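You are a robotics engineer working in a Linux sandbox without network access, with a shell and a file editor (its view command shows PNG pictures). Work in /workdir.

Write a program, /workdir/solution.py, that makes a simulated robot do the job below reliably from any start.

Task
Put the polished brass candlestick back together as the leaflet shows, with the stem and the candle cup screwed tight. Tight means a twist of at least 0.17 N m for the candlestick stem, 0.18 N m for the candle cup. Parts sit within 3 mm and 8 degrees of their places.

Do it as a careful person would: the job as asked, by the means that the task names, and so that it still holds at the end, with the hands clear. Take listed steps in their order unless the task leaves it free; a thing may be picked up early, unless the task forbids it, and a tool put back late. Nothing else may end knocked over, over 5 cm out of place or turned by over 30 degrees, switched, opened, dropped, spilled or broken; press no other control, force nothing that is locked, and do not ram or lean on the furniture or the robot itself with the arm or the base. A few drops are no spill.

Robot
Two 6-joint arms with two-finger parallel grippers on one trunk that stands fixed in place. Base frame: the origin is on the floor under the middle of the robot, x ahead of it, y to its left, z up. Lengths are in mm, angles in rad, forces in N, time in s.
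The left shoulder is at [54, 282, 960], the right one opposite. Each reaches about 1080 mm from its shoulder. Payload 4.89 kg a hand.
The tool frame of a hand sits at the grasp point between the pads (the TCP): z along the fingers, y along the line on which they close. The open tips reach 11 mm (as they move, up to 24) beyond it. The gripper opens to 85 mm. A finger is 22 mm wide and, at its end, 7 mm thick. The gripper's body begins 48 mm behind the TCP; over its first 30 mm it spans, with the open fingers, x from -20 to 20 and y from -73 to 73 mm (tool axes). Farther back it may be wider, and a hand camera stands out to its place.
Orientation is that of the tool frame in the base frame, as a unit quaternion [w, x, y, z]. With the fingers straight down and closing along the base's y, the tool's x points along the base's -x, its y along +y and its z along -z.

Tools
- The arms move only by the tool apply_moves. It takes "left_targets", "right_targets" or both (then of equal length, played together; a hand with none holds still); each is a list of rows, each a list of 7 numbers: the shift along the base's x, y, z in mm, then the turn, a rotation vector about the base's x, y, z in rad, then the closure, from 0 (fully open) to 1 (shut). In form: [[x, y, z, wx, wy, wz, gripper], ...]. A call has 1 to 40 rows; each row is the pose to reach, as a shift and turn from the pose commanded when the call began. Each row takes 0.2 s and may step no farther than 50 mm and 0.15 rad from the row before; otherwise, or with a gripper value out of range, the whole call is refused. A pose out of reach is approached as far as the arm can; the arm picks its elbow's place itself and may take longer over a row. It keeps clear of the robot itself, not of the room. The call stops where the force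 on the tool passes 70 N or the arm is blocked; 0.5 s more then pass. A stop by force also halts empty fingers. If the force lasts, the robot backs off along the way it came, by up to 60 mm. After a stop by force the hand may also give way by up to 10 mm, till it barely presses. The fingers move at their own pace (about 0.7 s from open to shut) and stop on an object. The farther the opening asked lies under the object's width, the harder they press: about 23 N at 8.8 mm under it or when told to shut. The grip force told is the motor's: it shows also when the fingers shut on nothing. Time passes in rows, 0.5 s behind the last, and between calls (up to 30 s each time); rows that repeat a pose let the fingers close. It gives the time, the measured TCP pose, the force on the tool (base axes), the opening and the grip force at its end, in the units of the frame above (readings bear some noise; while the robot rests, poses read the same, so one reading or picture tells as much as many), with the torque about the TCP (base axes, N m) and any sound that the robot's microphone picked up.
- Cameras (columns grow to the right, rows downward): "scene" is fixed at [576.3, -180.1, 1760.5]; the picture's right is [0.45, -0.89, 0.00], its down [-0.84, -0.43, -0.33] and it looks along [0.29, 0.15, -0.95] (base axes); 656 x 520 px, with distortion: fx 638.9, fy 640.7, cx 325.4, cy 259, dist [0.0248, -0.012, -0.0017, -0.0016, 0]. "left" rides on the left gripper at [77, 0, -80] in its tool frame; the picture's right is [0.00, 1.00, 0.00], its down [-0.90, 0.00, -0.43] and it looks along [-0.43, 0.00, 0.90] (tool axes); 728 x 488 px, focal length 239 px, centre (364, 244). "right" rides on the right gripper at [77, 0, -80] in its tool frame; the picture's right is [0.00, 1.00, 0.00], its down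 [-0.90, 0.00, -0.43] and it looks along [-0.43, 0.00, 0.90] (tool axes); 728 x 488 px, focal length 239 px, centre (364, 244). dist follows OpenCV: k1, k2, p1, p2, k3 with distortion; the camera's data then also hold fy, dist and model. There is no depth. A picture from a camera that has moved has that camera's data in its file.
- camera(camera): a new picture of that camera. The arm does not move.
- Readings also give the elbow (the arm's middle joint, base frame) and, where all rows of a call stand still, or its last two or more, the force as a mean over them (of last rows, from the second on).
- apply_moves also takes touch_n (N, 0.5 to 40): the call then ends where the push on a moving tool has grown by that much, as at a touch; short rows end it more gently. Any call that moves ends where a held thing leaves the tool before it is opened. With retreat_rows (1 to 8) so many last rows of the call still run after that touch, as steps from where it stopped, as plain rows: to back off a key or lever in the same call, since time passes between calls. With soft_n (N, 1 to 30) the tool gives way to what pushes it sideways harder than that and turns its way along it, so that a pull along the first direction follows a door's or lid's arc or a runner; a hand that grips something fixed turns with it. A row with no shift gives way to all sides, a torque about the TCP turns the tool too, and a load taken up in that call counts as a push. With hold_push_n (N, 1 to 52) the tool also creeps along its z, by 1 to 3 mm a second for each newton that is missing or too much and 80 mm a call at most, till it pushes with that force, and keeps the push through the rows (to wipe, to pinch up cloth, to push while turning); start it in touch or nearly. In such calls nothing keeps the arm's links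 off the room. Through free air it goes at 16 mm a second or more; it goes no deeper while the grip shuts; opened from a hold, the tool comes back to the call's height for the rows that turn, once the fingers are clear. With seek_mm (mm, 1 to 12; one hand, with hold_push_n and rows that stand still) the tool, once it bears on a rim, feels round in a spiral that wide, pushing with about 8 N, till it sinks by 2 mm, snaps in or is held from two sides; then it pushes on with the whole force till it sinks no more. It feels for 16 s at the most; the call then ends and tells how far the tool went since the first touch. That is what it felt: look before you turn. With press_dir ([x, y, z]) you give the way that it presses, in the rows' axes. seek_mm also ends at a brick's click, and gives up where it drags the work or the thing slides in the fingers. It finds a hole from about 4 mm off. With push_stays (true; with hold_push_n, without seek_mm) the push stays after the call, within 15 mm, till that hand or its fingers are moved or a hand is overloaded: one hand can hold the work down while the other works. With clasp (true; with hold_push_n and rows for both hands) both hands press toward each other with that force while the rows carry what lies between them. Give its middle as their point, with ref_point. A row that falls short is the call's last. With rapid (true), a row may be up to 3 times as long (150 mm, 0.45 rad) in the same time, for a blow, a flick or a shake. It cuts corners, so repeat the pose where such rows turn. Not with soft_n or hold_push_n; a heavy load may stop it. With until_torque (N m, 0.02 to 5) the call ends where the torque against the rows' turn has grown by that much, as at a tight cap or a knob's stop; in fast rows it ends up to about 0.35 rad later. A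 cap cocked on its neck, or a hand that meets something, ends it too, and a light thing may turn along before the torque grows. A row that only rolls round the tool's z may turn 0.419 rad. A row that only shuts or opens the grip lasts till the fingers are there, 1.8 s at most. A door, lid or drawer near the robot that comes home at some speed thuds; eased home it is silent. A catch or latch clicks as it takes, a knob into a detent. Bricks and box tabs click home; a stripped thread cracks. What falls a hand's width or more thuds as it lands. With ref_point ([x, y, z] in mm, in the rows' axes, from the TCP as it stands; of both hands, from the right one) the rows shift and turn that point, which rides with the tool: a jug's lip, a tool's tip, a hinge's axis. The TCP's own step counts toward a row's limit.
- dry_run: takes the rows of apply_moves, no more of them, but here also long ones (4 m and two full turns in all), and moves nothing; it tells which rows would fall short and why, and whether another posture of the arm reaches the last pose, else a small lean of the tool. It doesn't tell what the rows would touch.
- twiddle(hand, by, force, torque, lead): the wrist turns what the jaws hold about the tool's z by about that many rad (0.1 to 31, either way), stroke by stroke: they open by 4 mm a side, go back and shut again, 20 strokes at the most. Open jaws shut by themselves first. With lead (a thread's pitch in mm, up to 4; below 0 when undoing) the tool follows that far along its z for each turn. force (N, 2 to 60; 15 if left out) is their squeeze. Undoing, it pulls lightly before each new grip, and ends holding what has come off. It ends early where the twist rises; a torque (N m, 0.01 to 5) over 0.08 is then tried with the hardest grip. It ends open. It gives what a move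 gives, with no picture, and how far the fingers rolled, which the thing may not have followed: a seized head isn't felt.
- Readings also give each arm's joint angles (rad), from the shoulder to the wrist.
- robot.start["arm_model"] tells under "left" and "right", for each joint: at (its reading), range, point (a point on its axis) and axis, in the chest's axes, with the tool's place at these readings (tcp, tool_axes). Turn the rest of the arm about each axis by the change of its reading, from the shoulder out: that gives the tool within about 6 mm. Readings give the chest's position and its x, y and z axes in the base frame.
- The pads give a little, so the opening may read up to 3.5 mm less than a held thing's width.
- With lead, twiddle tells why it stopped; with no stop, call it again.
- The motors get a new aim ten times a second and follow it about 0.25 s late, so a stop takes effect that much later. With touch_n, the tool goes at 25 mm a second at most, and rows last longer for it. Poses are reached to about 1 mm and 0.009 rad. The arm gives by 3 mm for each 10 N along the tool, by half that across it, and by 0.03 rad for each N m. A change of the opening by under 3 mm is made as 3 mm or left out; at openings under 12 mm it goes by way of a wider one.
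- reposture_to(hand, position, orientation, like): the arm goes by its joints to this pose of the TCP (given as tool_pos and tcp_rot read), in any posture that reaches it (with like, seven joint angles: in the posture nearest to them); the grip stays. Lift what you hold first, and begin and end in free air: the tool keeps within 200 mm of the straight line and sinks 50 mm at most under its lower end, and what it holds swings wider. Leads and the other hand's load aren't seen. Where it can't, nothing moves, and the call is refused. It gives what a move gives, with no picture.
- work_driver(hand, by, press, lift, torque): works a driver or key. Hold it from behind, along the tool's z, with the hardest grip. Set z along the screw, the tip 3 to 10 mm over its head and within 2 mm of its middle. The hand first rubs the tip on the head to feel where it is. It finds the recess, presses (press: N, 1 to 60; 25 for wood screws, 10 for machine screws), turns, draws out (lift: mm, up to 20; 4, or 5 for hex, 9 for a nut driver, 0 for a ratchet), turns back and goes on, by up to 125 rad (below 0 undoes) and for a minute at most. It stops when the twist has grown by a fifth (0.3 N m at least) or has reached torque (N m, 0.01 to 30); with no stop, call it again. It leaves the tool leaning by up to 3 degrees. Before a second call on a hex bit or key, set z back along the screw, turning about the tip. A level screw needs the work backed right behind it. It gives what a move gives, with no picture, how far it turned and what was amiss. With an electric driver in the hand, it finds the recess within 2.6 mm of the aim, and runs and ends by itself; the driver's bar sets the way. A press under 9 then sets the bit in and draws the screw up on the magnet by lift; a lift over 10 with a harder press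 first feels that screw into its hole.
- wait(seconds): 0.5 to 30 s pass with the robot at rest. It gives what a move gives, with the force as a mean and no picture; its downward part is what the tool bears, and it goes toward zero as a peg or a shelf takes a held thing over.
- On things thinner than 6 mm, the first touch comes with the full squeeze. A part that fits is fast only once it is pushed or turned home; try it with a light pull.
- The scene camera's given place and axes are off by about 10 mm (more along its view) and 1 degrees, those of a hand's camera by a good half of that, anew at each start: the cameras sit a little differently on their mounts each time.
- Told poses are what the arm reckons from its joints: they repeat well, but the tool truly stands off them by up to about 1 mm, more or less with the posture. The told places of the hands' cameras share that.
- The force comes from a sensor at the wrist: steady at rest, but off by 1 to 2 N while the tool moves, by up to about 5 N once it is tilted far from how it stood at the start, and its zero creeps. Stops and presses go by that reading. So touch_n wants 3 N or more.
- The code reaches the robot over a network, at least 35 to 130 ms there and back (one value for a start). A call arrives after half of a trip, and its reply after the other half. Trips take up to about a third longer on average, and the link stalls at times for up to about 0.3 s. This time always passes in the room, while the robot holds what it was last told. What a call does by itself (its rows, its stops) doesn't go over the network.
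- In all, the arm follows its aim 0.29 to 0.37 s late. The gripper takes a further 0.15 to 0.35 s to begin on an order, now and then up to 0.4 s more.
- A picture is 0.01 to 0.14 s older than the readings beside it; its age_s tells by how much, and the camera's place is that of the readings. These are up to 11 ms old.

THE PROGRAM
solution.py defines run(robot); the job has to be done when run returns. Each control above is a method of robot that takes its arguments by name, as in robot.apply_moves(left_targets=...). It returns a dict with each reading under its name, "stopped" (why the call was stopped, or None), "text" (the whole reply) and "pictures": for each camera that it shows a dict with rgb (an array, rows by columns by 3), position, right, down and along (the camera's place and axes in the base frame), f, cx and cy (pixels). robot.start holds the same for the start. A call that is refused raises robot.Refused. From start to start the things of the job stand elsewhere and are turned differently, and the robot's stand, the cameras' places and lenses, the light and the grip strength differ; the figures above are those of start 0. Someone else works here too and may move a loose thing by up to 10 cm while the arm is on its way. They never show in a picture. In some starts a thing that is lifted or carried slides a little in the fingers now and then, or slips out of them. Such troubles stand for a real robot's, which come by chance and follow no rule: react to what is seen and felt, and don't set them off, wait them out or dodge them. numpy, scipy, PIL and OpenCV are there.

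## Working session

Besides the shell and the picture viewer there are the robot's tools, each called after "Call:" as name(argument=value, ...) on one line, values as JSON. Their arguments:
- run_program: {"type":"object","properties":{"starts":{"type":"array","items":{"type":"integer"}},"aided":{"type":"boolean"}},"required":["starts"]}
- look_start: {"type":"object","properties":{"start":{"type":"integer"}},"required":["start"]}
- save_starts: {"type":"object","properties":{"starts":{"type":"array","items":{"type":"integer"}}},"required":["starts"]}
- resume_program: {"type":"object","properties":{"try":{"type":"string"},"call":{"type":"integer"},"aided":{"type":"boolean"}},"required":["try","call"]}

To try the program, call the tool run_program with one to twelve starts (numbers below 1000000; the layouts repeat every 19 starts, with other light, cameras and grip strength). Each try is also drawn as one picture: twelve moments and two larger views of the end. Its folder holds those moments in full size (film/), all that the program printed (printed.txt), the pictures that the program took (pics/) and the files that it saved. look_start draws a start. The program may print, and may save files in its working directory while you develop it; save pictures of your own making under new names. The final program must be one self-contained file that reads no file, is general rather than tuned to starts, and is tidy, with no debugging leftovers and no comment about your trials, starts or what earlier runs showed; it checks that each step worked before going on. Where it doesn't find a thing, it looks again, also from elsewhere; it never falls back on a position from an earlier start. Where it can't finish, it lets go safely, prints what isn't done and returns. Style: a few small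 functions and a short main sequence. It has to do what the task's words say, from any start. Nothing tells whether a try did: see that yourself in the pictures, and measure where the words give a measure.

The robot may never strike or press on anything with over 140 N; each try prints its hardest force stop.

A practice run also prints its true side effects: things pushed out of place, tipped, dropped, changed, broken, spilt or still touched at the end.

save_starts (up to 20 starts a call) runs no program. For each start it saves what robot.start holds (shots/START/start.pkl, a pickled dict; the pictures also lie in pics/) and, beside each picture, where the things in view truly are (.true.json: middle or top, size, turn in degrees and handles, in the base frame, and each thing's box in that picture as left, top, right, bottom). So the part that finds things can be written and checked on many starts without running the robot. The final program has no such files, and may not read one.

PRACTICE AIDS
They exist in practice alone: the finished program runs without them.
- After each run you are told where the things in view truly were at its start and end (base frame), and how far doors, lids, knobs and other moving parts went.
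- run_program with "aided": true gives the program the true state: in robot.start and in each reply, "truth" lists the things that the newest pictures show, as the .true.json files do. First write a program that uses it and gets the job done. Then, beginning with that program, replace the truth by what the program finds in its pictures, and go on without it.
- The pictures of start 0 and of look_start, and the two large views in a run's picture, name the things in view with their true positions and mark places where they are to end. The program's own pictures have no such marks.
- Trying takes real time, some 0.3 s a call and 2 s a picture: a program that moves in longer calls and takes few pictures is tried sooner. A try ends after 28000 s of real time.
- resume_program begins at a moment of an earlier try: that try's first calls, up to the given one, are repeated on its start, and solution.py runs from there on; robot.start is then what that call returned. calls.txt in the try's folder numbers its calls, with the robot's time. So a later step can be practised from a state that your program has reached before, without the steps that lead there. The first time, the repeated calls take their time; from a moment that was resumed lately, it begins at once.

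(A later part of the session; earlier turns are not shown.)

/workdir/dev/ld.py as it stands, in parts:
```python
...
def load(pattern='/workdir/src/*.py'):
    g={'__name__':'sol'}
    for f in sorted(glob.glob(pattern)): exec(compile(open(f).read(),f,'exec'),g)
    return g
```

```bash
cd /workdir; cat src/g_steps.py
```

```text
# ---------------------------------------------------------------- choosing a grip

# A grip: the point between the pads, the part's width there, how far the tips reach past the point,
# the tool's possible yaws, and what it costs beside the others.
Grip = namedtuple("Grip", "point width bite yaws cost", defaults=(range(0, 360, 15), 0))
# A step: the part, its height over the table when seated, how far it slides on, how much of that is thread, and its grips.
Step = namedtuple("Step", "part height depth thread grips")
SLIDE_FOOT = Step(FOOT, 0, 0, 0, [Grip((0, 0, 52), 7.4, 8)])
STEPS = [Step(COLLAR, 40, 22, 0, [Grip((0, 0, 8.7), 45, 7.3)]),
         Step(STEM, 52, 10, 5, [Grip((0, 0, 62), 23, 22)]),
         Step(BRACKET, 127, 27, 0, [*(Grip((x, 0, 6.5), 7.4, 5, (0, 180), abs(x - 26)) for x in (24.5, 26, 28)),
                                    Grip((0, 0, 9), 23, 7, cost=40)]),
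         Step(PAN, 141, 13, 0, [Grip((0, 0, 8), 57, 6.6)]),
         Step(CUP, 145, 9, 5, [Grip((0, 0, 28), 30, 14)]),
         Step(CANDLE, 160, 20, 0, [Grip((0, 0, 60), 20, 20)]),
         Step(SCREEN, 131, 20, 0, [Grip((0, 0, 92), 3, 14, (90, 270))])]
# Grips for parts that have fallen over, which leave room for the other hand to take them by their tops.
LOW_GRIPS = {COLLAR: Grip((0, 0, 9), 45, 2), STEM: Grip((0, 0, 14), 22, 8), BRACKET: Grip((20, 0, 7), 62.7, 8, (90, 270)),
             PAN: Grip((0, 0, 8), 57, 2), CUP: Grip((0, 0, -2), 23, 9), CANDLE: Grip((0, 0, 20), 20, 8),
             SCREEN: Grip((0, 0, 27), 12, 1.5, (0, 180))}
SOCKET = np.array([46, 0, 4])
MEETING = (600, 0, 1060)
HOVER = 45
TIGHT = 0.26


def seats(bench, step):
    """The poses in which a part may end, with the screen on the far side as in the leaflet."""
    foot = bench.loose[FOOT]
    if step.part is SCREEN:
        socket = foot @ bench.seated[BRACKET] @ frame(SOCKET)
        return [socket, socket @ frame(turn=(0, 0, np.pi))]
    return [foot @ frame((0, 0, step.height), (0, 0, np.radians(yaw))) for yaw in (range(0, 360, 15) if step.part.round else [4])]


def nearest_seat(bench, step, pose):
    return min(seats(bench, step), key=lambda seat: norm(change_between(pose, seat)[3:]))


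def awkwardness(hand, tool):
    """What a tool pose costs by turning the camera away from its own shoulder."""
    return 10 * (1 - tool[:2, 0] @ (-0.92, 0.39 * hand.side))


def best_seat(bench, hand, step, held, width):
    """What the handiest seat for a part held so costs, and that seat."""
    if step is SLIDE_FOOT or held[2, 2] > -0.7:
        return 0, None
    points = cloud([(part, pose) for part, pose in bench.things() if part is FOOT or part in bench.seated])
    tools = [seat @ inv(held) for seat in seats(bench, step)]
    costs = [awkwardness(hand, tool) + hand.strain(tool, raised(tool, step.depth + HOVER)) for tool in tools]
    for cost, tool in sorted(zip(costs, tools), key=lambda option: option[0]):
        bodies = hand.bodies(tool, width + 14)[:2]
        if cost < np.inf and gap(bodies, points) > 0.5 and cloud(bodies)[:, 2].min() > TABLE + 20:
            return cost + 4 * max(3 - gap(bodies, points), 0), tool @ held
    return np.inf, None


def grasps(step, pose):
    """Tool poses that grip a part from above with the tips clear of what it rests on, with their grips and leans."""
    part, upright = step.part, pose[2, 2] > 0.8
    if part.round:
        pose = pose @ frame(turn=(0, 0, np.arctan2(pose[2, 1], pose[2, 0])))
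    floor = pose if upright else frame((0, 0, carry(pose, part.points)[:, 2].min()))
    for grip in step.grips if upright else [LOW_GRIPS[part]]:
        for yaw, side, lean in product(grip.yaws, [0] if upright else [90, 180, 270], (0, 5, 10, 15, 20, 25, 30, -15)):
            tool = pose @ downward(grip.point, yaw, side + lean)
            tool = tool @ frame((-np.clip(lean / 4, -5, 5) * (grip.bite < 8 and part.round), 0, 0))
            over = inv(floor) @ tool
            clear = over[2, 3] - 11 * abs(over[2, 0]) - grip.width / 2 * abs(over[2, 1])
            bite = min(grip.bite, (clear - 1.4) / max(-over[2, 2], 0.1))
            if abs(tool[2, 1]) < (0.12 if upright else 0.35) and tool[2, 2] < -0.75 and bite > min(2, grip.bite - 2.5):
                yield tool @ frame((0, 0, bite - tip_of(grip.width))), grip, lean


def way_in(hand, tool, opening):
    """The bodies of an open hand at some stages of its way to a tool pose."""
    return [body for back in (0, 25, 50, 90) for body in hand.bodies(tool @ frame((0, 0, -back)), opening)]


def plan_grasp(bench, step):
    """The hand, tool pose, grip and opening that take a loose part best, unlike those that failed."""
    part, pose, plans = step.part, bench.loose[step.part], []
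    for tool, grip, lean in grasps(step, pose):
        for hand in bench.hands:
            cost = grip.cost + abs(lean) + awkwardness(hand, tool) + 0.02 * abs(tool[1, 3] - 420 * hand.side)
            cost += sum(20 * (tool[:3, 1] @ failed[:3, 1]) ** 8 for failed in bench.failed)
            plans += [(cost + extra, hand, tool, grip, min(grip.width + play, 85)) for play, extra in ((24, 0), (12, 8))]
    points = cloud(bench.things(part, STANDS.get(part)))
    points = points[norm(points[:, :2] - pose[:2, 3], axis=1) < 200]
    least, best = np.inf, None
    for cost, hand, tool, grip, opening in sorted(plans, key=lambda plan: plan[0]):
        if cost >= least:
            break
        cost += hand.strain(tool, raised(tool, 30), bench.aloft(hand, raised(tool, 30)))
        if cost >= least:
            continue
        way = way_in(hand, tool, opening)
        room = gap(way + hand.bodies(tool, grip.width), points)
        closing = way + [body for play in (5, 12) for body in hand.bodies(tool, grip.width + play)]
        if room > 1 and gap(closing, carry(pose, part.points)) > 1.5 and cloud(way)[:, 2].min() > TABLE:
            cost += 4 * max(12 - room, 0) + best_seat(bench, hand, step, inv(tool) @ pose, grip.width)[0]
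            if cost < least:
                least, best = cost, (hand, tool, grip, opening)
    if not best:
        raise Trouble(f"no grip fits the {part.name} where it is")
    dbg("plan", part.name, best[0].name, least, best[2].width, best[3], best[1])  # dbg
    return best


def plan_meeting(bench, giver, step):
    """A pose for the hand that holds a fallen part, and the tool pose, grip and opening with which the other takes it."""
    def effort(hand, tool):
        slant = norm(tool[:3, 2] - (0, -0.7 * hand.side, -0.7))
        return hand.strain(tool) + awkwardness(hand, tool) + 50 * slant ** 2 if tool[2, 2] < 0.1 else np.inf

    taker, points = bench.other(giver), cloud(giver.bodies(inv(giver.held))[:2])
    offers = [downward(MEETING, -bearing * giver.side, lean) @ frame(turn=(0, 0, np.radians(roll)))
              for bearing, lean, roll in product((45, 90, 135), (45, 60, 90), range(0, 360, 30))]
    least, best = np.inf, None
    for hold, grip, lean in grasps(step, np.eye(4)):
        opening = min(grip.width + 24, 85)
        room = gap(way_in(taker, hold, opening), points)
        cost = grip.cost + abs(lean) + 4 * max(8 - room, 0)
        if room > 1.5 and cost < least:
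            cost += best_seat(bench, taker, step, inv(hold), grip.width)[0]
            for offer in offers:
                tool = offer @ giver.held @ hold
                if cost < least and (total := cost + effort(giver, offer) + effort(taker, tool)) < least:
                    least, best = total, (offer, tool, grip, opening)
    if not best:
        raise Trouble(f"the {step.part.name} cannot be handed over")
    dbg("meeting", least, best[0][:3, 2], best[1][:3, 2])  # dbg
    return best


# ---------------------------------------------------------------- watching the candlestick

def watch(bench, hand, step):
    """Set a hand where its camera sees the top of the candlestick from the side, and past the fingers that hold a part."""
    other = bench.other(hand)
    points = cloud(bench.things() + [body for down in (0, 40, 80) for body in other.bodies(raised(other.pose, -down))])
    stations = [bench.loose[FOOT] @ frame(turn=(0, 0, np.radians(-bearing * hand.side))) for bearing in (70, 55, 85, 40, 100)]
    if other.part:
        stations.sort(key=lambda station: abs(abs(station[:3, 0] @ other.pose[:3, 1]) - 0.75))
    for distance in (135, 165, 200):
        for station in stations:
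            pose = station @ downward((-distance, 0, max(step.height + step.depth + 90, 190)), 0, 35)
            if hand.strain(pose) < np.inf and gap(hand.bodies(pose, 85), points) > 24:
                hand.opening = 85
                return bench.travel(hand, pose)
    raise Trouble("the candlestick cannot be watched from the side")


def sight(bench, *hidden_by):
    """A view from each hand, shifted so that both show the candlestick where it is now noted to be."""
    layers = bench.column()
    whole, top = joined(*layers), joined(*layers[-2:])
    others = [*hidden_by, *bench.things(*(part for part, _ in layers))]
    views = [bench.view(hand) for hand in bench.hands]
    foot, fit = track(whole, [bench.loose[FOOT]], views, freedom((4, 4, 0.7)), others)
    dbg("  stack", foot, fit, part=FOOT)  # dbg
    if fit < SHOWN:
        raise Trouble("the foot is no longer where it was")
    bench.loose[FOOT] = foot
    for view in views:
        seen = refine(top, refine(whole, foot, [view], freedom((1, 1, 1)), others), [view], freedom((0.4, 0.4, 0.4)), others)
        view.pose = foot @ inv(seen) @ view.pose
    if CUP in bench.seated:
        see_socket(bench, views, [*hidden_by, *bench.things(BRACKET)])
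    return views


def see_socket(bench, views, others):
    """Note where the clamped bracket holds the screen's socket, looking all round the stem if it has swung away."""
    foot, noted, best = bench.loose[FOOT], bench.seated[BRACKET], SHOWN
    for swing in range(0, 360, 20):
        guess = foot @ frame(turn=(0, 0, np.radians(swing))) @ noted
        slack = freedom((0.3, 0.3, 0.3), (0.3, 0.3, 6), lever=guess[:3, :3] @ BRACKET.middle)
        pose, fit = track(BRACKET, [guess], views, slack, others)
        if swing == 0 or fit > best: dbg("  socket", swing, pose, carry(inv(foot) @ pose, np.array([46, 0, 24])), fit, part=BRACKET)  # dbg
        if fit > best:
            x, y, _ = carry(inv(foot) @ pose, SOCKET)
            bench.seated[BRACKET] = frame((x, y, noted[2, 3]), (0, 0, np.arctan2(y, x))) @ frame((-SOCKET[0], 0, 0))
            best = fit + 0.04
        if best > FOUND + 0.04:
            break


def measure_held(bench, hand):
    """See how a part now sits in the fingers, where it may have slid or turned."""
    part, pose = hand.part, hand.pose @ hand.held
    views = sight(bench, (part, pose))
    guesses = [raised(pose, -slide) for slide in np.arange(0, np.ptp(part.points[:, 2]) / 2, 8)]
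    lever = carry(pose, part.middle) - carry(hand.pose, np.array([0, 0, 15]))
    slack = freedom((2, 1, 4), (1.5, 6, 6 if part is BRACKET else 1.5), hand.pose, lever)
    pose, fit = track(part, guesses, views, slack, bench.things())
    dbg("  load", part.name, pose, fit, change_between(hand.pose @ hand.held, pose) * (1, 1, 1, 57, 57, 57), part=part)  # dbg
    if fit < SHOWN:
        raise Trouble(f"the {part.name} does not show in the fingers")
    hand.held = inv(hand.pose) @ pose


def inspect(bench, step):
    """See where a part has come to rest on the candlestick, and tell how far that is from its seat."""
    part, seat = step.part, seats(bench, step)[0]
    bench.loose[part] = raised(seat, step.thread)
    for hand in sorted(bench.hands, key=lambda hand: norm(hand.pose[:2, 3] - seat[:2, 3])):
        watch(bench, hand, step)
    views = sight(bench)
    del bench.loose[part]
    seat = seats(bench, step)[0]
    guesses = [raised(seat, height) for height in np.arange(0, step.depth + 1, 5)]
    slack = freedom((1, 1, 2), (2, 4, spin(part, seat) / 2), lever=seat[:3, :3] @ part.middle)
    pose, fit = track(part, guesses, views, slack, bench.things())
    dbg("  seen", part.name, pose, fit, change_between(seat, pose) * (1, 1, 1, 57, 57, 57), part=part)  # dbg
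    if fit < SHOWN:
        raise Trouble(f"the {part.name} does not show on the candlestick")
    bench.loose[part] = pose
    return off_seat(bench, step)


def off_seat(bench, step):
    return norm((bench.loose[step.part] - seats(bench, step)[0])[:3, 3])


# ---------------------------------------------------------------- the steps

def close_on(bench, hand, part, tool, grip, opening):
    """Close a hand on a part that rests or that the other hand holds out, looking twice on the way."""
    hold, views = inv(bench.loose[part]) @ tool, []
    hand.opening = 85
    bench.travel(hand, bench.aloft(hand, tool @ frame((0, 0, -grip.bite - 50))))
    for back in (40, 20):
        views.append(bench.view(hand))
        pose, others = bench.loose[part], bench.things(part)
        tilt = 0 if part is FOOT else 1
        slack = freedom((2, 2, 2), (3, 3, 3)) if bench.holder(part) else freedom((4, 4, 0.4), (tilt, tilt, spin(part, pose) / 2))
        guesses = [pose @ frame(turn=(0, lean, 0)) for lean in ((0, -0.1, 0.1) if part is SCREEN else (0,))]
        pose, fit = track(part, guesses, views, slack, others)
        dbg(" look", part.name, pose, fit, quality(part, pose, views[-1:], others), part=part)  # dbg
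        if quality(part, pose, views[-1:], others) < SHOWN:
            raise Trouble(f"the {part.name} is no longer where it was")
        bench.loose[part], hand.opening = pose, opening
        bench.failed.append(pose @ hold)
        hand.ease(pose @ hold @ frame((0, 0, -grip.bite - back)))
    hand.ease(pose @ hold)
    if grip.bite < 2.5:
        hand.play(np.zeros((5, 6)), hold_push_n=3)
    if grip.bite < 8: hand.shoot(); dbg(" at grip", change_between(hand.pose, pose @ hold) * (1, 1, 1, 57, 57, 57), hand.force)  # dbg
    hand.spread(0)
    dbg(" width", hand.width, hand.force)  # dbg
    if not -4 < hand.width - grip.width < 2.5:
        raise Trouble(f"the fingers did not close on the {part.name}")
    bench.failed.clear()
    hand.held = inv(hand.pose) @ pose


def take(bench, step):
    """Choose a hand and a grip for a loose part, and close the hand on it."""
    hand, *grasp = plan_grasp(bench, step)
    bench.travel(bench.other(hand), bench.other(hand).home)
    close_on(bench, hand, step.part, *grasp)
    return hand


def pick_up(bench, step):
    """Take a part, and lift it off its peg, out of its holder or off its board."""
    hand = take(bench, step)
    hand.part, hand.origin = step.part, bench.loose.pop(step.part)
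    up = hand.origin[:3, 2] if hand.origin[2, 2] > 0.99 else np.array([0, 0, 1])
    hand.move(frame(30 * up) @ hand.pose, step=10)
    return hand


def hand_over(bench, giver, step):
    """Pass a part that was picked up fallen to the other hand, which takes it by its top."""
    part, taker = step.part, bench.other(giver)
    offer, *grasp = plan_meeting(bench, giver, step)
    bench.travel(giver, offer)
    bench.loose[part], leaving = offer @ giver.held, taker
    try:
        close_on(bench, taker, part, *grasp)
        place, level = carry(giver.origin, part.middle), carry(giver.origin, part.points)[:, 2].min()
        taker.part, taker.origin, leaving = part, part.stood(downward(place) @ taker.held, level), giver
    finally:
        del bench.loose[part]
        leaving.part = None
        leaving.spread(leaving.width + 14)
        leaving.move(leaving.pose @ frame((0, 0, -70)), step=12)
        bench.travel(leaving, leaving.home)
    return taker


def let_go(hand, part):
    """Open a hand, and draw it back till its tips are over the part."""
    top, hand.part = part.top(hand.pose @ hand.held), None
    hand.spread(hand.width + 14)
    hand.back_off(top + 20)


def bring_foot_near(bench):
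    """Slide the foot over the bare table to where both hands can work over it."""
    start, room = bench.loose[FOOT][:2, 3], bench.bare_table()
    strain = sum(np.maximum(norm(GRID - (60, y), axis=-1) - reach, 0) for y, reach in ((420, 850), (-420, 815)))
    for goal in GRID.reshape(-1, 2)[np.argsort(strain + 0.2 * norm(GRID - start, axis=-1), axis=None)[:3000]]:
        way = room[tuple(np.int32((between(start, goal, CELL) - GRID[0, 0]) / CELL + 0.5).T)]
        if way[-1] > 76 and way.min() > 68:
            break
    else:
        return
    dbg("foot goal", start, goal)  # dbg
    if norm(goal - start) > 12:
        hand = take(bench, SLIDE_FOOT)
        hand.move(frame((*goal - bench.loose[FOOT][:2, 3], 0)) @ hand.pose, step=8)
        bench.loose[FOOT] = frame((*(hand.pose @ hand.held)[:2, 3], TABLE))
        let_go(hand, FOOT)


def lower(hand, seat):
    """Lower the held part till it bears, feeling round for the way on if it stands on a rim, and tell how high it stays."""
    hand.bring(raised(seat, -3), step=2, touch_n=5)
    dbg("  rest", change_between(seat, hand.pose @ hand.held) * (1, 1, 1, 57, 57, 57), hand.force)  # dbg
    if hand.over(seat) > 8:
        hand.play(np.zeros((3, 6)), hold_push_n=6, seek_mm=2.5, press_dir=[0, 0, -1])
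        dbg("  sought", change_between(seat, hand.pose @ hand.held) * (1, 1, 1, 57, 57, 57), hand.force)  # dbg
    return hand.over(seat)


def put_on(bench, hand, step):
    """Line the held part up over its seat, lower it till it rests there, and let go."""
    seat = best_seat(bench, hand, step, hand.held, hand.width)[1]
    if seat is None:
        raise Trouble(f"the {step.part.name} cannot be brought over its seat")
    bench.travel(hand, raised(seat, step.depth + HOVER) @ inv(hand.held))
    watch(bench, bench.other(hand), step)
    for _ in range(4):
        for height in (15, 4):
            measure_held(bench, hand)
            seat = nearest_seat(bench, step, hand.pose @ hand.held)
            hand.bring(raised(seat, step.depth + height), step=12)
        dbg("  at entry", change_between(hand.pose @ hand.held, raised(seat, step.depth + 4)) * (1, 1, 1, 57, 57, 57))  # dbg
        if lower(hand, raised(seat, step.thread)) < 2.5:
            return let_go(hand, step.part)
        hand.move(raised(hand.pose, step.depth + 25 - hand.over(seat)), step=10)
    raise Trouble(f"the {step.part.name} does not go on")


def tighten(bench, step):
    """Screw a part that stands on its thread down, till the twist rises."""
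    grip, pose = step.grips[0], bench.loose[step.part]
    place = (*bench.loose[FOOT][:2, 3], pose[2, 3] + grip.point[2] - grip.bite + tip_of(grip.width))
    hand = max(bench.hands, key=lambda hand: hand.posture(downward(place))[0])
    tool = downward(place, -23 * hand.side)
    bench.travel(bench.other(hand), bench.other(hand).home)
    hand.opening = grip.width + 20
    bench.travel(hand, raised(tool, step.part.top(pose) + 45 - place[2]))
    hand.ease(tool)
    for _ in range(3):
        stopped = hand.read(bench.robot.twiddle(hand=hand.name, by=18, force=15, torque=TIGHT, lead=1.25)) or ""
        dbg("  twiddle", stopped, hand.pose, hand.force, hand.width)  # dbg
        if stopped:
            break
    hand.back_off(step.part.top(pose) + 20)
    if "torque asked" not in stopped:
        raise Trouble(f"the {step.part.name} does not get tight")


def assemble(bench, step):
    """Put a part on the candlestick, screw it tight if it has a thread, and see that it sits in its place."""
    part = step.part
    if bench.holder(part) or off_seat(bench, step) > step.thread + 3:
        hand = bench.holder(part) or pick_up(bench, step)
        put_on(bench, hand if hand.held[2, 2] < -0.7 else hand_over(bench, hand, step), step)
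        if inspect(bench, step) > step.thread + 3:
            raise Trouble(f"the {part.name} has not gone down")
    if step.thread:
        tighten(bench, step)
        if inspect(bench, step) > 2:
            raise Trouble(f"the {part.name} is not screwed home")
    pose = bench.loose.pop(part)
    bench.seated[part] = frame((0, 0, step.height), (0, 0, 0 if part.round else np.arctan2(pose[1, 0], pose[0, 0])))
    if part is SCREEN:
        bench.seated[part] = inv(bench.loose[FOOT]) @ pose


def clear_hands(bench, keep=False):
    """Take both hands away, and unless told to keep it, stand what is still held back where it came from."""
    for hand in sorted(bench.hands, key=lambda hand: hand.part is not None):
        hand.play(np.zeros((2, 6)))
        if hand.opening == 0 and (hand.width < 1.2 or not hand.part):
            hand.part = None
            hand.spread(hand.width + 14)
        if hand.part and not keep:
            bench.travel(hand, raised(hand.origin, HOVER) @ inv(hand.held))
            lower(hand, hand.origin)
            let_go(hand, hand.part)
        below = cloud(bench.things())
        hand.back_off(below[norm(below[:, :2] - hand.pose[:2, 3], axis=1) < 60, 2].max(initial=0) + 20)
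        bench.travel(hand, hand.home)
        hand.spread(0 if hand.part else 85)


def take_stock(bench, step, keep):
    """After a mishap, find the part on the candlestick, or else find everything anew."""
    clear_hands(bench, keep)
    if step is not SLIDE_FOOT and not bench.holder(step.part) and (step.part not in bench.loose or off_seat(bench, step) < 40):
        try:
            return inspect(bench, step)
        except Trouble:
            clear_hands(bench)
    bench.survey(step.part)


def persist(bench, step):
    """Do a step, taking stock and trying again when something goes wrong."""
    for attempt in range(7):
        try:
            if attempt or not bench.loose:
                take_stock(bench, step, keep=attempt % 2 or step.part is SCREEN and attempt != 4)
            return bring_foot_near(bench) if step is SLIDE_FOOT else assemble(bench, step)
        except (Trouble, bench.robot.Refused) as trouble:
            dbg("TROUBLE", trouble)  # dbg
            print(f"{step.part.name}: {trouble}")
    raise Trouble(f"the {step.part.name} could not be put in its place")


def withdraw(bench):
    """End with both hands empty and away from the work."""
    for _ in range(3):
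        try:
            return clear_hands(bench)
        except (Trouble, bench.robot.Refused) as trouble:
            print(f"The hands are not yet clear: {trouble}")


def run(robot):
    bench = Bench(robot)
    try:
        for step in [SLIDE_FOOT, *STEPS]:
            persist(bench, step)
    except Trouble as trouble:
        print(f"Stopped: {trouble}. Not done:", ", ".join(step.part.name for step in STEPS if step.part not in bench.seated))
    withdraw(bench)
```

```bash
cd /workdir; cat dev/shim.py; cat dev/replay.py; cat dev/story.sh
```

```text
# ---- development shim: records every call and reply
import pickle as _pickle, traceback as _tb
_run = run
_TRUTH = {}; _LINES = []; _CALLS = [0]
_NAMES = {FOOT:'candlestick foot',COLLAR:'lotus collar',STEM:'candlestick stem',BRACKET:'screen bracket',PAN:'drip pan',CUP:'candle cup',CANDLE:'altar candle',SCREEN:'butterfly screen'}
def dbg(*items, part=None, quiet=False):
    out = []; pose = None
    for x in items:
        if isinstance(x, np.ndarray) and x.shape == (4, 4):
            pose = x; out.append('<%.1f %.1f %.1f y%.0f t%.1f>' % (*x[:3, 3], np.degrees(np.arctan2(x[1, 0] * np.sign(x[2, 2]), x[0, 0] * np.sign(x[2, 2]))), np.degrees(np.arccos(min(1, abs(x[2, 2]))))))
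        elif isinstance(x, np.ndarray): out.append('[' + ' '.join('%.3g' % v for v in x.round(2)) + ']')
        elif isinstance(x, (float, np.floating)): out.append('%.2f' % x)
        else: out.append(str(x))
    t = _TRUTH.get(_NAMES.get(part))
    if t and pose is not None: out.append('ERR[%.1f %.1f %.1f] t%d y%d' % (*(carry(pose, part.middle) - t['centre']), t['tilt'], t['yaw'] + 90))
    _LINES.append('%3d ' % _CALLS[0] + ' '.join(out))
class _Spy:
    def __init__(s, robot):
        s._r = robot; s.Refused = robot.Refused; s.start = robot.start; s._log = [('start', {}, s._slim(robot.start))]
    def _slim(s, r):
        r = dict(r)
        for t in r.get('truth') or []: _TRUTH[t['name']] = t
        if r.get('pictures'): r['pictures'] = {c: dict(p, rgb=None) for c, p in r['pictures'].items() if c != 'scene'}
        return r
    def __getattr__(s, name):
        def call(**kw):
            r = getattr(s._r, name)(**kw); s._log.append((name, kw, s._slim(r))); _CALLS[0] += 1; return r
        return call
def run(robot):
    spy = _Spy(robot)
    try: _run(spy)
    except Exception: _LINES.append(_tb.format_exc()); print(_tb.format_exc()[-300:])
    finally:
        if type(robot).__name__ != 'Fake': _pickle.dump(spy._log, open('log.pkl', 'wb'))
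        open('dbg.txt', 'w').write('\n'.join(_LINES) + '\n')
_persist = persist
_STATES = {}
def persist(bench, step):
    _STATES[step.part.name] = (_CALLS[0], {k: {p.name: T for p, T in getattr(bench, k).items()} for k in ('loose', 'stands', 'seated')}, [(h.mount, h.gains) for h in bench.hands])
    _pickle.dump(_STATES, open('states.pkl', 'wb'))
    return _persist(bench, step)
# ---- practice faults (development only)
_MISS = {}   # part name -> mm of deliberate miss on the first lowering
_PROBE = 0
_DROP = {}   # part name -> (extra lift, sideways shift, tilt in degrees) at which it is let fall after the first pick
#FAULTS
_lower = lower
def lower(hand, seat):
    miss = _MISS.pop(hand.part.name, 0)
    if miss:
        angle = hand.pose[0, 3] * 7.3 + len(hand.part.name)
        shift = frame((miss * np.cos(angle), miss * np.sin(angle), 0))
        hand.move(raised(hand.pose, 6)); hand.move(shift @ raised(hand.pose, -6)); seat = shift @ seat
        dbg('MISS', hand.part.name, shift[:2, 3])
    return _lower(hand, seat)
_pick_up = pick_up
def pick_up(bench, step):
    hand = _pick_up(bench, step)
    if step.part.name in _DROP:
        lift, side, tilt = _DROP.pop(step.part.name)
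        angle = hand.pose[0, 3] * 7.3
        hand.move(raised(hand.pose, lift))
        if side or tilt: hand.move(frame((side * np.cos(angle), side * np.sin(angle), 0)) @ hand.pose @ frame(turn=(0, np.radians(tilt), 0)))
        hand.spread(hand.width + 8); hand.spread(0)
        dbg('DROP', step.part.name)
        raise Trouble('let fall for practice')
    return hand
_tighten = tighten
def tighten(bench, step):
    _tighten(bench, step)
    if _PROBE:
        hand = min(bench.hands, key=lambda h: norm(h.pose[:2, 3] - bench.loose[FOOT][:2, 3]))
        grip = step.grips[0]
        tool = downward((*hand.pose[:2, 3], bench.loose[FOOT][2, 3] + step.height + grip.point[2] - grip.bite + tip_of(grip.width)), -23 * hand.side)
        hand.move(raised(tool, hand.pose[2, 3] - tool[2, 3])); hand.ease(tool); hand.spread(0)
        def note(k):
            r = bench.robot.wait(seconds=0.5); hand.read(r); bench.robot.camera(camera=bench.other(hand).name)
            dbg('PROBE', step.part.name, k, 'tool yaw %.2f' % np.degrees(np.arctan2(-hand.pose[0, 1], hand.pose[1, 1])), 'Mz %.3f' % r[hand.name + '_moment'][2],
                [(_TRUTH[_NAMES[p]]['yaw']) for p in (FOOT, step.part)])
            return r[hand.name + '_moment'][2]
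        m0 = note(0)
        for k in range(1, 16):
            hand.play([(0, 0, 0, 0, 0, _PROBE * 0.02)] * 3)
            if abs(note(k) - m0) > 0.33: break
        hand.spread(hand.width + 14); hand.back_off(step.part.top(bench.loose[step.part]) + 20)
        if _PROBE > 0: _tighten(bench, step)
"""replay(run dir): runs src against a log. Moves are taken from the log whatever is asked (as long as the call names match)."""
import sys,pickle,glob,os,copy; sys.path.insert(0,'/workdir/dev')
import numpy as np,cv2
from viz import overlay as _ov, grid
class End(BaseException): pass
class Fake:
    replay=1
    class Refused(Exception): pass
    def __init__(s,run):
        s.L=L=pickle.load(open(run+'/log.pkl','rb')); s.i=0; s.start=dict(L[0][2],pictures={})
        files=sorted(glob.glob(run+'/pics/*.png'),key=lambda f:int(os.path.basename(f).split('_')[0])); calls=[i for i,e in enumerate(L) if e[0]=='camera']
        s.files=dict(zip(calls,files[len(files)-len(calls):]))
    def __getattr__(s,name):
        def call(**kw):
            s.i+=1
            if s.i>=len(s.L) or s.L[s.i][0]!=name: print('diverged at',s.i,name); raise End()
            r=dict(s.L[s.i][2])
            if r.get('pictures'): r['pictures']={c:dict(p,rgb=cv2.imread(s.files[s.i])[...,::-1].copy()) for c,p in r['pictures'].items()}
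            return r
        return call
def tracks(run,own=True):
    """all calls of track() in a run: (call, part name, guesses, views, slack, others, pose, fit); cached per run in memory only"""
    g={'__name__':'sol'}
    src=open(run+'/solution.py').read() if own else ''.join(open(f).read() for f in sorted(glob.glob('/workdir/src/*.py'))+['/workdir/dev/shim.py'])
    exec(compile(src,'solution.py','exec'),g); out=[]; tr=g['track']; R=Fake(run)
    if own and 'likeness_to' not in g:
        n={}; exec(''.join(open(f).read() for f in sorted(glob.glob('/workdir/src/*.py'))),n); g['View']=n['View']
    def spy(part,guesses,views,slack,*a,**k):
        r=tr(part,guesses,views,slack,*a,**k); vs=[copy.copy(v) for v in views]
        for v in vs: v.layer=v.colour=None
        out.append((R.i,part,guesses,vs,slack,a[0] if a else k.get('others',()),*r)); return r
    g['track']=spy; os.chdir('/workdir/tmp')
    try: g['run'](R)
    except End: pass
    os.chdir('/workdir/dev')
    return g,out
def rgb(v): return np.clip(v.rgb*v.gains,0,255).astype(np.uint8)
def lay(v,c): v.read(c,np.zeros((1,1,2))); return v.layer[...,3]
def show(entries,out='/workdir/tmp/a.png',size=400,cols=4,layer=False,margin=12):
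    ims=[]
    for i,part,guesses,views,slack,others,pose,fit in entries:
        for v in views:
            ims.append(_ov(rgb(v),v,[(part,pose,others)],size=size,margin=margin,label=f'{i} {part.name} {fit:.2f}'))
            if layer: ims.append(_ov(np.dstack([np.uint8(255*np.clip(lay(v,part.colour),0,1))]*3),v,[(part,pose,others)],size=size,margin=margin))
    grid(ims,cols,out)
def cached(run):
    """track calls of a run, with parts by name and views rebuilt from the current source"""
    run=os.path.abspath(run); f=run+'/tracks.pkl'
    import viz
    P={p.name:p for p in [viz.FOOT,viz.COLLAR,viz.STEM,viz.BRACKET,viz.PAN,viz.CUP,viz.CANDLE,viz.SCREEN,viz.WRIST,*viz.STANDS.values()]}
    if not os.path.exists(f):
        g,T=tracks(run)
        def enc(p):
            if p.name=='gripper': return ('gripper',[w for w in range(86) if g['gripper'](w) is p][0])
            if p.name=='candlestick': return ('joined',[s.outline for s in p.solids])
            return ('name',p.name)
        B=lambda bs:[(enc(p),T) for p,T in bs]
        pickle.dump([(i,enc(p),gs,[dict(vars(v),hands=B(v.hands)) for v in vs],sl,B(o),pose,fit) for i,p,gs,vs,sl,o,pose,fit in T],open(f,'wb'))
    J={}
    def dec(e):
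        if e[0]=='gripper': return viz.gripper(e[1])
        if e[0]=='name': return P[e[1]]
        k=len(e[1])
        if k not in J: J[k]=viz.Part('candlestick',[viz.Solid(o) for o in e[1]])
        return J[k]
    B=lambda bs:[(dec(p),T) for p,T in bs]
    def V(d):
        v=viz.View.__new__(viz.View); v.__dict__.update(d,hands=B(d['hands'])); return v
    return [(i,dec(p),gs,[V(v) for v in vs],sl,B(o),pose,fit) for i,p,gs,vs,sl,o,pose,fit in pickle.load(open(f,'rb'))]
if __name__=='__main__':
    T=cached(sys.argv[1]); want=[a.split(':') for a in sys.argv[2:]]
    show([[t for t in T if t[0]==int(i) and t[1].name==n][-1] for i,n in want],layer=len(want)==1)

#!/bin/sh
# story.sh RUN part : the part's lines from its drop on
awk -v p="$2" '$0 ~ "DROP "p {on=1} on && /plan / && $3!=p {on=0} on' /workdir/runs/$1/dbg.txt | grep -v -E "stack|socket|at entry|   stop" | awk -v p="$2" '!($2=="find" && $3!=p)' | cut -c1-165
```

```bash
cd /workdir; grep -E "PROBE|twiddle" runs/021_start2/dbg.txt | cut -c1-230; python - <<'E'
import pickle
L=pickle.load(open('runs/021_start2/log.pkl','rb'))
for i,(n,kw,r) in enumerate(L):
    if n=='twiddle': print(i,kw); print(r['text'][:900]); print()
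E
```

```text
115   twiddle  <769.5 -17.9 859.9 y-109 t0.6> [0.4, -0.5, -0.2] 34.80
116   twiddle the twist at the wrist rose to the torque asked for <769.3 -18.3 858.9 y12 t0.7> [-0.1, -0.6, -0.3] 34.80
123 PROBE stem 0 tool yaw 23.07 Mz 0.030 [123.0, -94.0]
126 PROBE stem 1 tool yaw 22.37 Mz 0.240 [123.0, -94.0]
129 PROBE stem 2 tool yaw 21.09 Mz 0.180 [123.0, -95.0]
132 PROBE stem 3 tool yaw 19.81 Mz 0.190 [123.0, -95.0]
135 PROBE stem 4 tool yaw 19.00 Mz 0.130 [123.0, -95.0]
138 PROBE stem 5 tool yaw 17.72 Mz 0.120 [123.0, -95.0]
141 PROBE stem 6 tool yaw 16.68 Mz 0.120 [123.0, -95.0]
144 PROBE stem 7 tool yaw 15.06 Mz 0.070 [123.0, -95.0]
147 PROBE stem 8 tool yaw 14.14 Mz 0.110 [123.0, -95.0]
150 PROBE stem 9 tool yaw 13.33 Mz 0.140 [123.0, -95.0]
153 PROBE stem 10 tool yaw 11.93 Mz 0.200 [123.0, -95.0]
156 PROBE stem 11 tool yaw 10.67 Mz 0.220 [123.0, -95.0]
159 PROBE stem 12 tool yaw 9.76 Mz 0.270 [123.0, -95.0]
162 PROBE stem 13 tool yaw 8.49 Mz 0.230 [122.0, -95.0]
165 PROBE stem 14 tool yaw 7.68 Mz 0.340 [122.0, -96.0]
168 PROBE stem 15 tool yaw 6.54 Mz 0.230 [122.0, -96.0]
279   twiddle  <768.5 -18.2 925.7 y-108 t0.1> [0.6, 0.0, 0.0] 44.80
280   twiddle the twist at the wrist rose to the torque asked for <768.2 -18.8 924.6 y61 t0.6> [0.8, 0.4, 0.5] 44.80
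286 PROBE cup 0 tool yaw 22.73 Mz 0.050 [126.0, 135.0]
289 PROBE cup 1 tool yaw 22.01 Mz 0.200 [126.0, 134.0]
292 PROBE cup 2 tool yaw 20.73 Mz 0.190 [126.0, 134.0]
295 PROBE cup 3 tool yaw 19.92 Mz 0.180 [126.0, 133.0]
298 PROBE cup 4 tool yaw 18.64 Mz 0.190 [126.0, 132.0]
301 PROBE cup 5 tool yaw 17.38 Mz 0.220 [126.0, 132.0]
304 PROBE cup 6 tool yaw 16.10 Mz 0.180 [126.0, 131.0]
307 PROBE cup 7 tool yaw 15.29 Mz 0.190 [126.0, 131.0]
310 PROBE cup 8 tool yaw 14.01 Mz 0.210 [126.0, 130.0]
313 PROBE cup 9 tool yaw 12.75 Mz 0.200 [126.0, 130.0]
316 PROBE cup 10 tool yaw 11.48 Mz 0.190 [126.0, 129.0]
319 PROBE cup 11 tool yaw 10.44 Mz 0.190 [126.0, 129.0]
322 PROBE cup 12 tool yaw 9.29 Mz 0.200 [126.0, 128.0]
325 PROBE cup 13 tool yaw 8.15 Mz 0.190 [126.0, 128.0]
328 PROBE cup 14 tool yaw 7.23 Mz 0.250 [126.0, 127.0]
331 PROBE cup 15 tool yaw 5.84 Mz 0.180 [126.0, 127.0]
115 {'hand': 'right', 'by': 18, 'force': 15, 'torque': 0.26, 'lead': 1.25}
time_s: 310.9
left_tool_pos: [620.2, 329.8, 1020.2]
left_tcp_rot: [0.0, 0.0, 1.0, -0.002]
left_wrist_force: [-0.2, 0.6, -0.4]
left_mean force: [0.04, 0.47, -0.49]
left_moment: [-0.08, -0.06, 0.0]
left_grip_width: 84.8
left_finger_force: 0.0
left_joint angles: [-0.08, 0.182, 0.0, 1.689, 1.871, 1.567, -0.08]
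left_elbow: [137.1, 419.1, 1377.9]
right_tool_pos: [769.5, -17.9, 859.9]
right_tcp_rot: [0.002, 0.813, 0.582, -0.005]
right_wrist_force: [0.4, -0.5, -0.2]
right_mean force: [0.56, -0.62, -0.28]
right_moment: [0.04, 0.07, 0.02]
right_grip_width: 34.8
right_finger_force: 0.0
right_joint angles: [0.353, 0.904, 0.0, 0.979, 1.873, 1.578, 2.251]
right_elbow: [371.1, -298.1, 1222.9]
chest position: [0.1, 0.1, 959.9]
chest axes: [[1.0, 0.0, 0.0], [0.0, 1.0, 0.0], [0.0, 0.0, 1.0]]
hardest press of base, trunk or arm so far: 40 N
stops so far: 1
fingers rolled: 17.994
strokes: 7

116 {'hand': 'right', 'by': 18, 'force': 15, 'torque': 0.26, 'lead': 1.25}
time_s: 356.5
left_tool_pos: [620.2, 329.8, 1020.2]
left_tcp_rot: [0.0, 0.0, 1.0, -0.002]
left_wrist_force: [0.5, 0.3, -0.3]
left_mean force: [0.32, 0.25, -0.19]
left_moment: [-0.04, 0.03, 0.01]
left_grip_width: 84.8
left_finger_force: 0.1
left_joint angles: [-0.08, 0.182, 0.0, 1.689, 1.871, 1.567, -0.08]
left_elbow: [137.1, 419.1, 1377.9]
right_tool_pos: [769.3, -18.3, 858.9]
right_tcp_rot: [-0.003, -0.104, 0.995, -0.005]
right_wrist_force: [-0.1, -0.6, -0.3]
right_mean force: [0.08, -0.38, -0.25]
right_moment: [0.07, -0.01, 0.04]
right_grip_width: 34.8
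right_finger_force: 0.1
right_joint angles: [0.353, 0.904, 0.0, 0.981, 1.876, 1.58, 0.145]
right_elbow: [371.1, -298.1, 1222.9]
chest position: [0.1, 0.1, 959.9]
chest axes: [[1.0, 0.0, 0.0], [0.0, 1.0, 0.0], [0.0, 0.0, 1.0]]
hardest press of base, trunk or arm so far: 40 N
stops so far: 1
fingers rolled: 7.051
strokes: 5
stopped: the tw

279 {'hand': 'right', 'by': 18, 'force': 15, 'torque': 0.26, 'lead': 1.25}
time_s: 679.0
left_tool_pos: [620.2, 329.9, 1020.0]
left_tcp_rot: [-0.001, 0.0, 1.0, -0.001]
left_wrist_force: [-0.6, 0.8, -0.9]
left_mean force: [-0.47, 0.57, -0.74]
left_moment: [-0.11, -0.09, -0.01]
left_grip_width: 85.2
left_finger_force: 0.1
left_joint angles: [-0.079, 0.183, 0.0, 1.688, 1.869, 1.569, -0.08]
left_elbow: [137.9, 418.8, 1378.0]
right_tool_pos: [768.5, -18.2, 925.7]
right_tcp_rot: [0.0, 0.808, 0.589, -0.001]
right_wrist_force: [0.6, 0.0, 0.0]
right_mean force: [0.64, 0.0, 0.0]
right_moment: [-0.01, 0.08, 0.03]
right_grip_width: 44.8
right_finger_force: 0.1
right_joint angles: [0.351, 0.848, 0.0, 0.909, 1.756, 1.571, 2.232]
right_elbow: [357.0, -304.1, 1241.2]
chest position: [0.1, 0.1, 959.9]
chest axes: [[1.0, 0.0, 0.0], [0.0, 1.0, 0.0], [0.0, 0.0, 1.0]]
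hardest press of base, trunk or arm so far: 40 N
stops so far: 2
fingers rolled: 17.994
strokes: 7

280 {'hand': 'right', 'by': 18, 'force': 15, 'torque': 0.26, 'lead': 1.25}
time_s: 725.2
left_tool_pos: [620.2, 329.9, 1020.0]
left_tcp_rot: [-0.001, 0.0, 1.0, -0.001]
left_wrist_force: [-0.2, 0.3, -0.4]
left_mean force: [-0.23, 0.42, -0.57]
left_moment: [-0.04, -0.03, -0.01]
left_grip_width: 85.2
left_finger_force: 0.1
left_joint angles: [-0.079, 0.183, 0.0, 1.688, 1.869, 1.569, -0.08]
left_elbow: [137.9, 418.8, 1378.0]
right_tool_pos: [768.2, -18.8, 924.6]
right_tcp_rot: [0.003, -0.509, 0.861, -0.004]
right_wrist_force: [0.8, 0.4, 0.5]
right_mean force: [0.95, 0.26, 0.41]
right_moment: [-0.07, 0.09, 0.03]
right_grip_width: 44.8
right_finger_force: 0.1
right_joint angles: [0.353, 0.841, 0.0, 0.927, 1.777, 1.578, -0.716]
right_elbow: [355.1, -304.2, 1242.9]
chest position: [0.1, 0.1, 959.9]
chest axes: [[1.0, 0.0, 0.0], [0.0, 1.0, 0.0], [0.0, 0.0, 1.0]]
hardest press of base, trunk or arm so far: 40 N
stops so far: 2
fingers rolled: 7.487
strokes: 5
stopped: th
```

```bash
cd /workdir; ls runs/021_start2 runs/017_start1; cat runs/017_start1/printed.txt | head -30; grep -h twiddle runs/017_*/dbg.txt | cut -c1-200 | head -60
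```

```text
runs/017_start1:
calls.txt
dbg.txt
film.png
log.pkl
printed.txt
solution.py
states.pkl

runs/021_start2:
calls.txt
dbg.txt
film
film.png
log.pkl
pics
printed.txt
solution.py
states.pkl
 80   twiddle  <746.1 -3.7 859.3 y-108 t0.4> [0.2, 0.1, 0.4] 35.10
 81   twiddle the twist at the wrist rose to the torque asked for <746.0 -3.1 858.3 y48 t1.0> [0.2, -0.2, 0.5] 35.50
168   twiddle  <745.9 -2.7 927.2 y-108 t0.6> [0.7, -0.2, 0.8] 45.20
169   twiddle the twist at the wrist rose to the torque asked for <745.6 -3.0 926.6 y50 t1.1> [0.7, 0.1, 0.6] 45.60
 91   twiddle  <750.8 16.1 858.6 y-154 t0.2> [-1.1, 0.5, -0.7] 35.20
 92   twiddle the twist at the wrist rose to the torque asked for <749.9 15.7 857.5 y7 t0.8> [-0.5, -0.3, -0.2] 34.80
179   twiddle  <749.1 15.6 925.3 y-154 t0.6> [0.0, 0.1, -0.5] 44.90
180   twiddle the twist at the wrist rose to the torque asked for <749.0 15.8 923.9 y12 t0.5> [-0.1, -0.1, -0.9] 44.50
 92   twiddle  <773.7 -44.4 858.1 y-108 t0.2> [-0.2, 0.0, -0.7] 35.10
 93   twiddle the twist at the wrist rose to the torque asked for <773.3 -44.0 856.8 y61 t0.8> [0.2, 0.1, -0.5] 34.80
180   twiddle  <773.0 -44.2 924.2 y-108 t0.4> [0.0, 0.6, -0.4] 44.80
181   twiddle the twist at the wrist rose to the torque asked for <772.8 -43.8 921.9 y56 t0.6> [0.2, 0.7, -0.1] 44.40
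 92   twiddle  <759.2 -65.9 857.7 y-108 t0.6> [0.7, 0.2, -0.2] 35.60
 93   twiddle the twist at the wrist rose to the torque asked for <759.2 -66.8 856.9 y-9 t0.8> [0.4, 0.0, -0.2] 35.10
180   twiddle  <758.8 -67.0 925.4 y-109 t0.6> [0.6, 0.5, -0.2] 45.20
181   twiddle the twist at the wrist rose to the torque asked for <758.2 -66.2 923.7 y-48 t1.3> [0.8, 0.1, -0.1] 45.60
123   twiddle  <644.3 -198.7 859.5 y-108 t0.9> [0.5, 0.6, 0.1] 34.90
124   twiddle the twist at the wrist rose to the torque asked for <644.4 -198.6 859.0 y11 t1.3> [0.5, 0.8, -0.4] 34.90
237   twiddle  <644.4 -198.8 924.2 y-108 t1.3> [1.0, 0.6, 0.5] 44.70
238   twiddle the twist at the wrist rose to the torque asked for <644.3 -201.2 923.3 y-50 t0.8> [0.1, 1.0, -1.0] 44.70
126   twiddle  <725.0 -107.1 859.1 y-108 t0.2> [-0.1, -1.1, 0.5] 35.20
127   twiddle the twist at the wrist rose to the torque asked for <725.2 -106.6 858.7 y3 t0.8> [-0.8, -0.6, 0.5] 34.90
215   twiddle  <725.5 -106.0 924.8 y-108 t0.0> [0.4, -0.4, 0.6] 44.80
216   twiddle the twist at the wrist rose to the torque asked for <725.4 -106.7 923.9 y-1 t0.5> [0.0, -0.4, 0.8] 44.80
107   twiddle  <771.2 -17.8 859.0 y-109 t1.0> [0.6, -0.4, -0.7] 34.80
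108   twiddle the twist at the wrist rose to the torque asked for <771.1 -17.5 856.7 y14 t1.2> [1.4, -0.5, 0.3] 34.80
195   twiddle  <770.2 -17.1 924.2 y-108 t0.7> [0.4, -0.6, -0.4] 44.80
196   twiddle the twist at the wrist rose to the torque asked for <770.3 -17.5 922.2 y1 t0.7> [0.5, -0.3, -0.5] 44.80
 91   twiddle  <760.2 -66.5 858.0 y-108 t0.1> [0.9, -0.6, 0.1] 35.10
 92   twiddle the twist at the wrist rose to the torque asked for <760.4 -65.9 856.6 y2 t0.9> [0.2, -0.5, -0.1] 35.10
179   twiddle  <760.1 -66.1 923.9 y-108 t1.2> [0.2, 0.2, -0.2] 46.50
180   twiddle the twist at the wrist rose to the torque asked for <760.2 -66.0 923.1 y47 t1.0> [0.6, 0.0, -0.5] 45.90
 88   twiddle  <730.7 -111.7 859.2 y-108 t0.5> [-0.3, -0.7, 0.2] 35.50
 89   twiddle the twist at the wrist rose to the torque asked for <730.7 -111.3 858.4 y46 t0.6> [-0.2, -0.3, 0.2] 35.10
177   twiddle  <730.5 -111.1 925.8 y-108 t0.3> [0.2, 0.2, -0.2] 44.80
178   twiddle the twist at the wrist rose to the torque asked for <730.4 -111.5 923.7 y-1 t0.8> [0.6, 0.2, -0.4] 44.80
 80   twiddle  <716.7 -34.9 859.2 y-108 t1.0> [-0.6, 0.4, 0.0] 35.10
 81   twiddle the twist at the wrist rose to the torque asked for <716.9 -34.7 857.6 y56 t1.1> [-0.2, 0.4, 0.8] 34.80
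208   twiddle  <716.6 -34.9 926.2 y-108 t0.3> [-0.4, 1.2, -0.1] 44.70
209   twiddle the twist at the wrist rose to the torque asked for <716.6 -34.9 925.6 y54 t0.6> [-0.3, 0.2, -0.4] 44.70
158   twiddle  <765.9 -55.5 857.7 y-108 t0.8> [0.4, 0.0, -0.4] 35.30
159   twiddle the twist at the wrist rose to the torque asked for <766.4 -55.4 855.9 y-5 t1.2> [-0.1, -0.2, -0.4] 35.90
246   twiddle  <765.6 -55.4 924.3 y-108 t0.8> [0.1, -0.7, -0.7] 44.70
247   twiddle the twist at the wrist rose to the torque asked for <766.0 -55.0 922.4 y6 t0.8> [0.3, -0.5, -0.6] 44.70
107   twiddle  <680.2 -22.3 859.8 y-108 t0.9> [-0.3, 0.0, 0.5] 35.10
108   twiddle the twist at the wrist rose to the torque asked for <679.6 -21.9 858.3 y57 t1.0> [-0.2, 0.4, 0.7] 34.80
271   twiddle  <679.1 -22.1 926.5 y-108 t1.1> [0.3, -0.1, 0.8] 44.70
272   twiddle the twist at the wrist rose to the torque asked for <678.7 -22.4 924.4 y6 t1.2> [-0.2, 0.0, 0.8] 44.70
```

```bash
cd /workdir; python - <<'E'
import pickle
L=pickle.load(open('runs/021_start2/log.pkl','rb'))
names=['candlestick foot','lotus collar','candlestick stem','screen bracket','drip pan','candle cup']
for i,(n,kw,r) in enumerate(L):
    if 275<i<340 and r.get('truth') and n=='camera':
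        T={t['name']:t for t in r['truth']}
        print(i,n,r['time_s'],[(T[k]['yaw'],T[k]['centre'][2]) if k in T else None for k in names])
    if 280<i<335 and n!='camera': print('      ',i,n,r['time_s'],r['right_moment'],r['right_grip_width'],r['right_finger_force'],r['right_joint angles'][-1], r['right_wrist_force'])
for t in L[287][2]['truth']: print(t)
print(L[280][2]['text'][-500:])
E
```

```text
       281 apply_moves 726.7 [0.01, 0.07, 0.01] 49.6 0.1 -0.716 [0.5, -0.2, 0.2]
       282 apply_moves 729.2 [0.0, 0.13, 0.02] 49.6 0.1 -0.056 [1.1, 0.0, 0.0]
       283 apply_moves 732.1 [0.13, 0.11, 0.04] 49.6 0.0 -0.044 [0.8, -0.9, 0.6]
       284 apply_moves 734.0 [0.1, 0.08, 0.05] 30.4 28.6 -0.044 [0.7, -0.7, 0.8]
       285 wait 735.1 [0.1, 0.09, 0.05] 30.4 29.0 -0.044 [0.7, -0.7, 0.7]Traceback (most recent call last):
  File "<stdin>", line 7, in <module>
KeyError: 'time_s'
```

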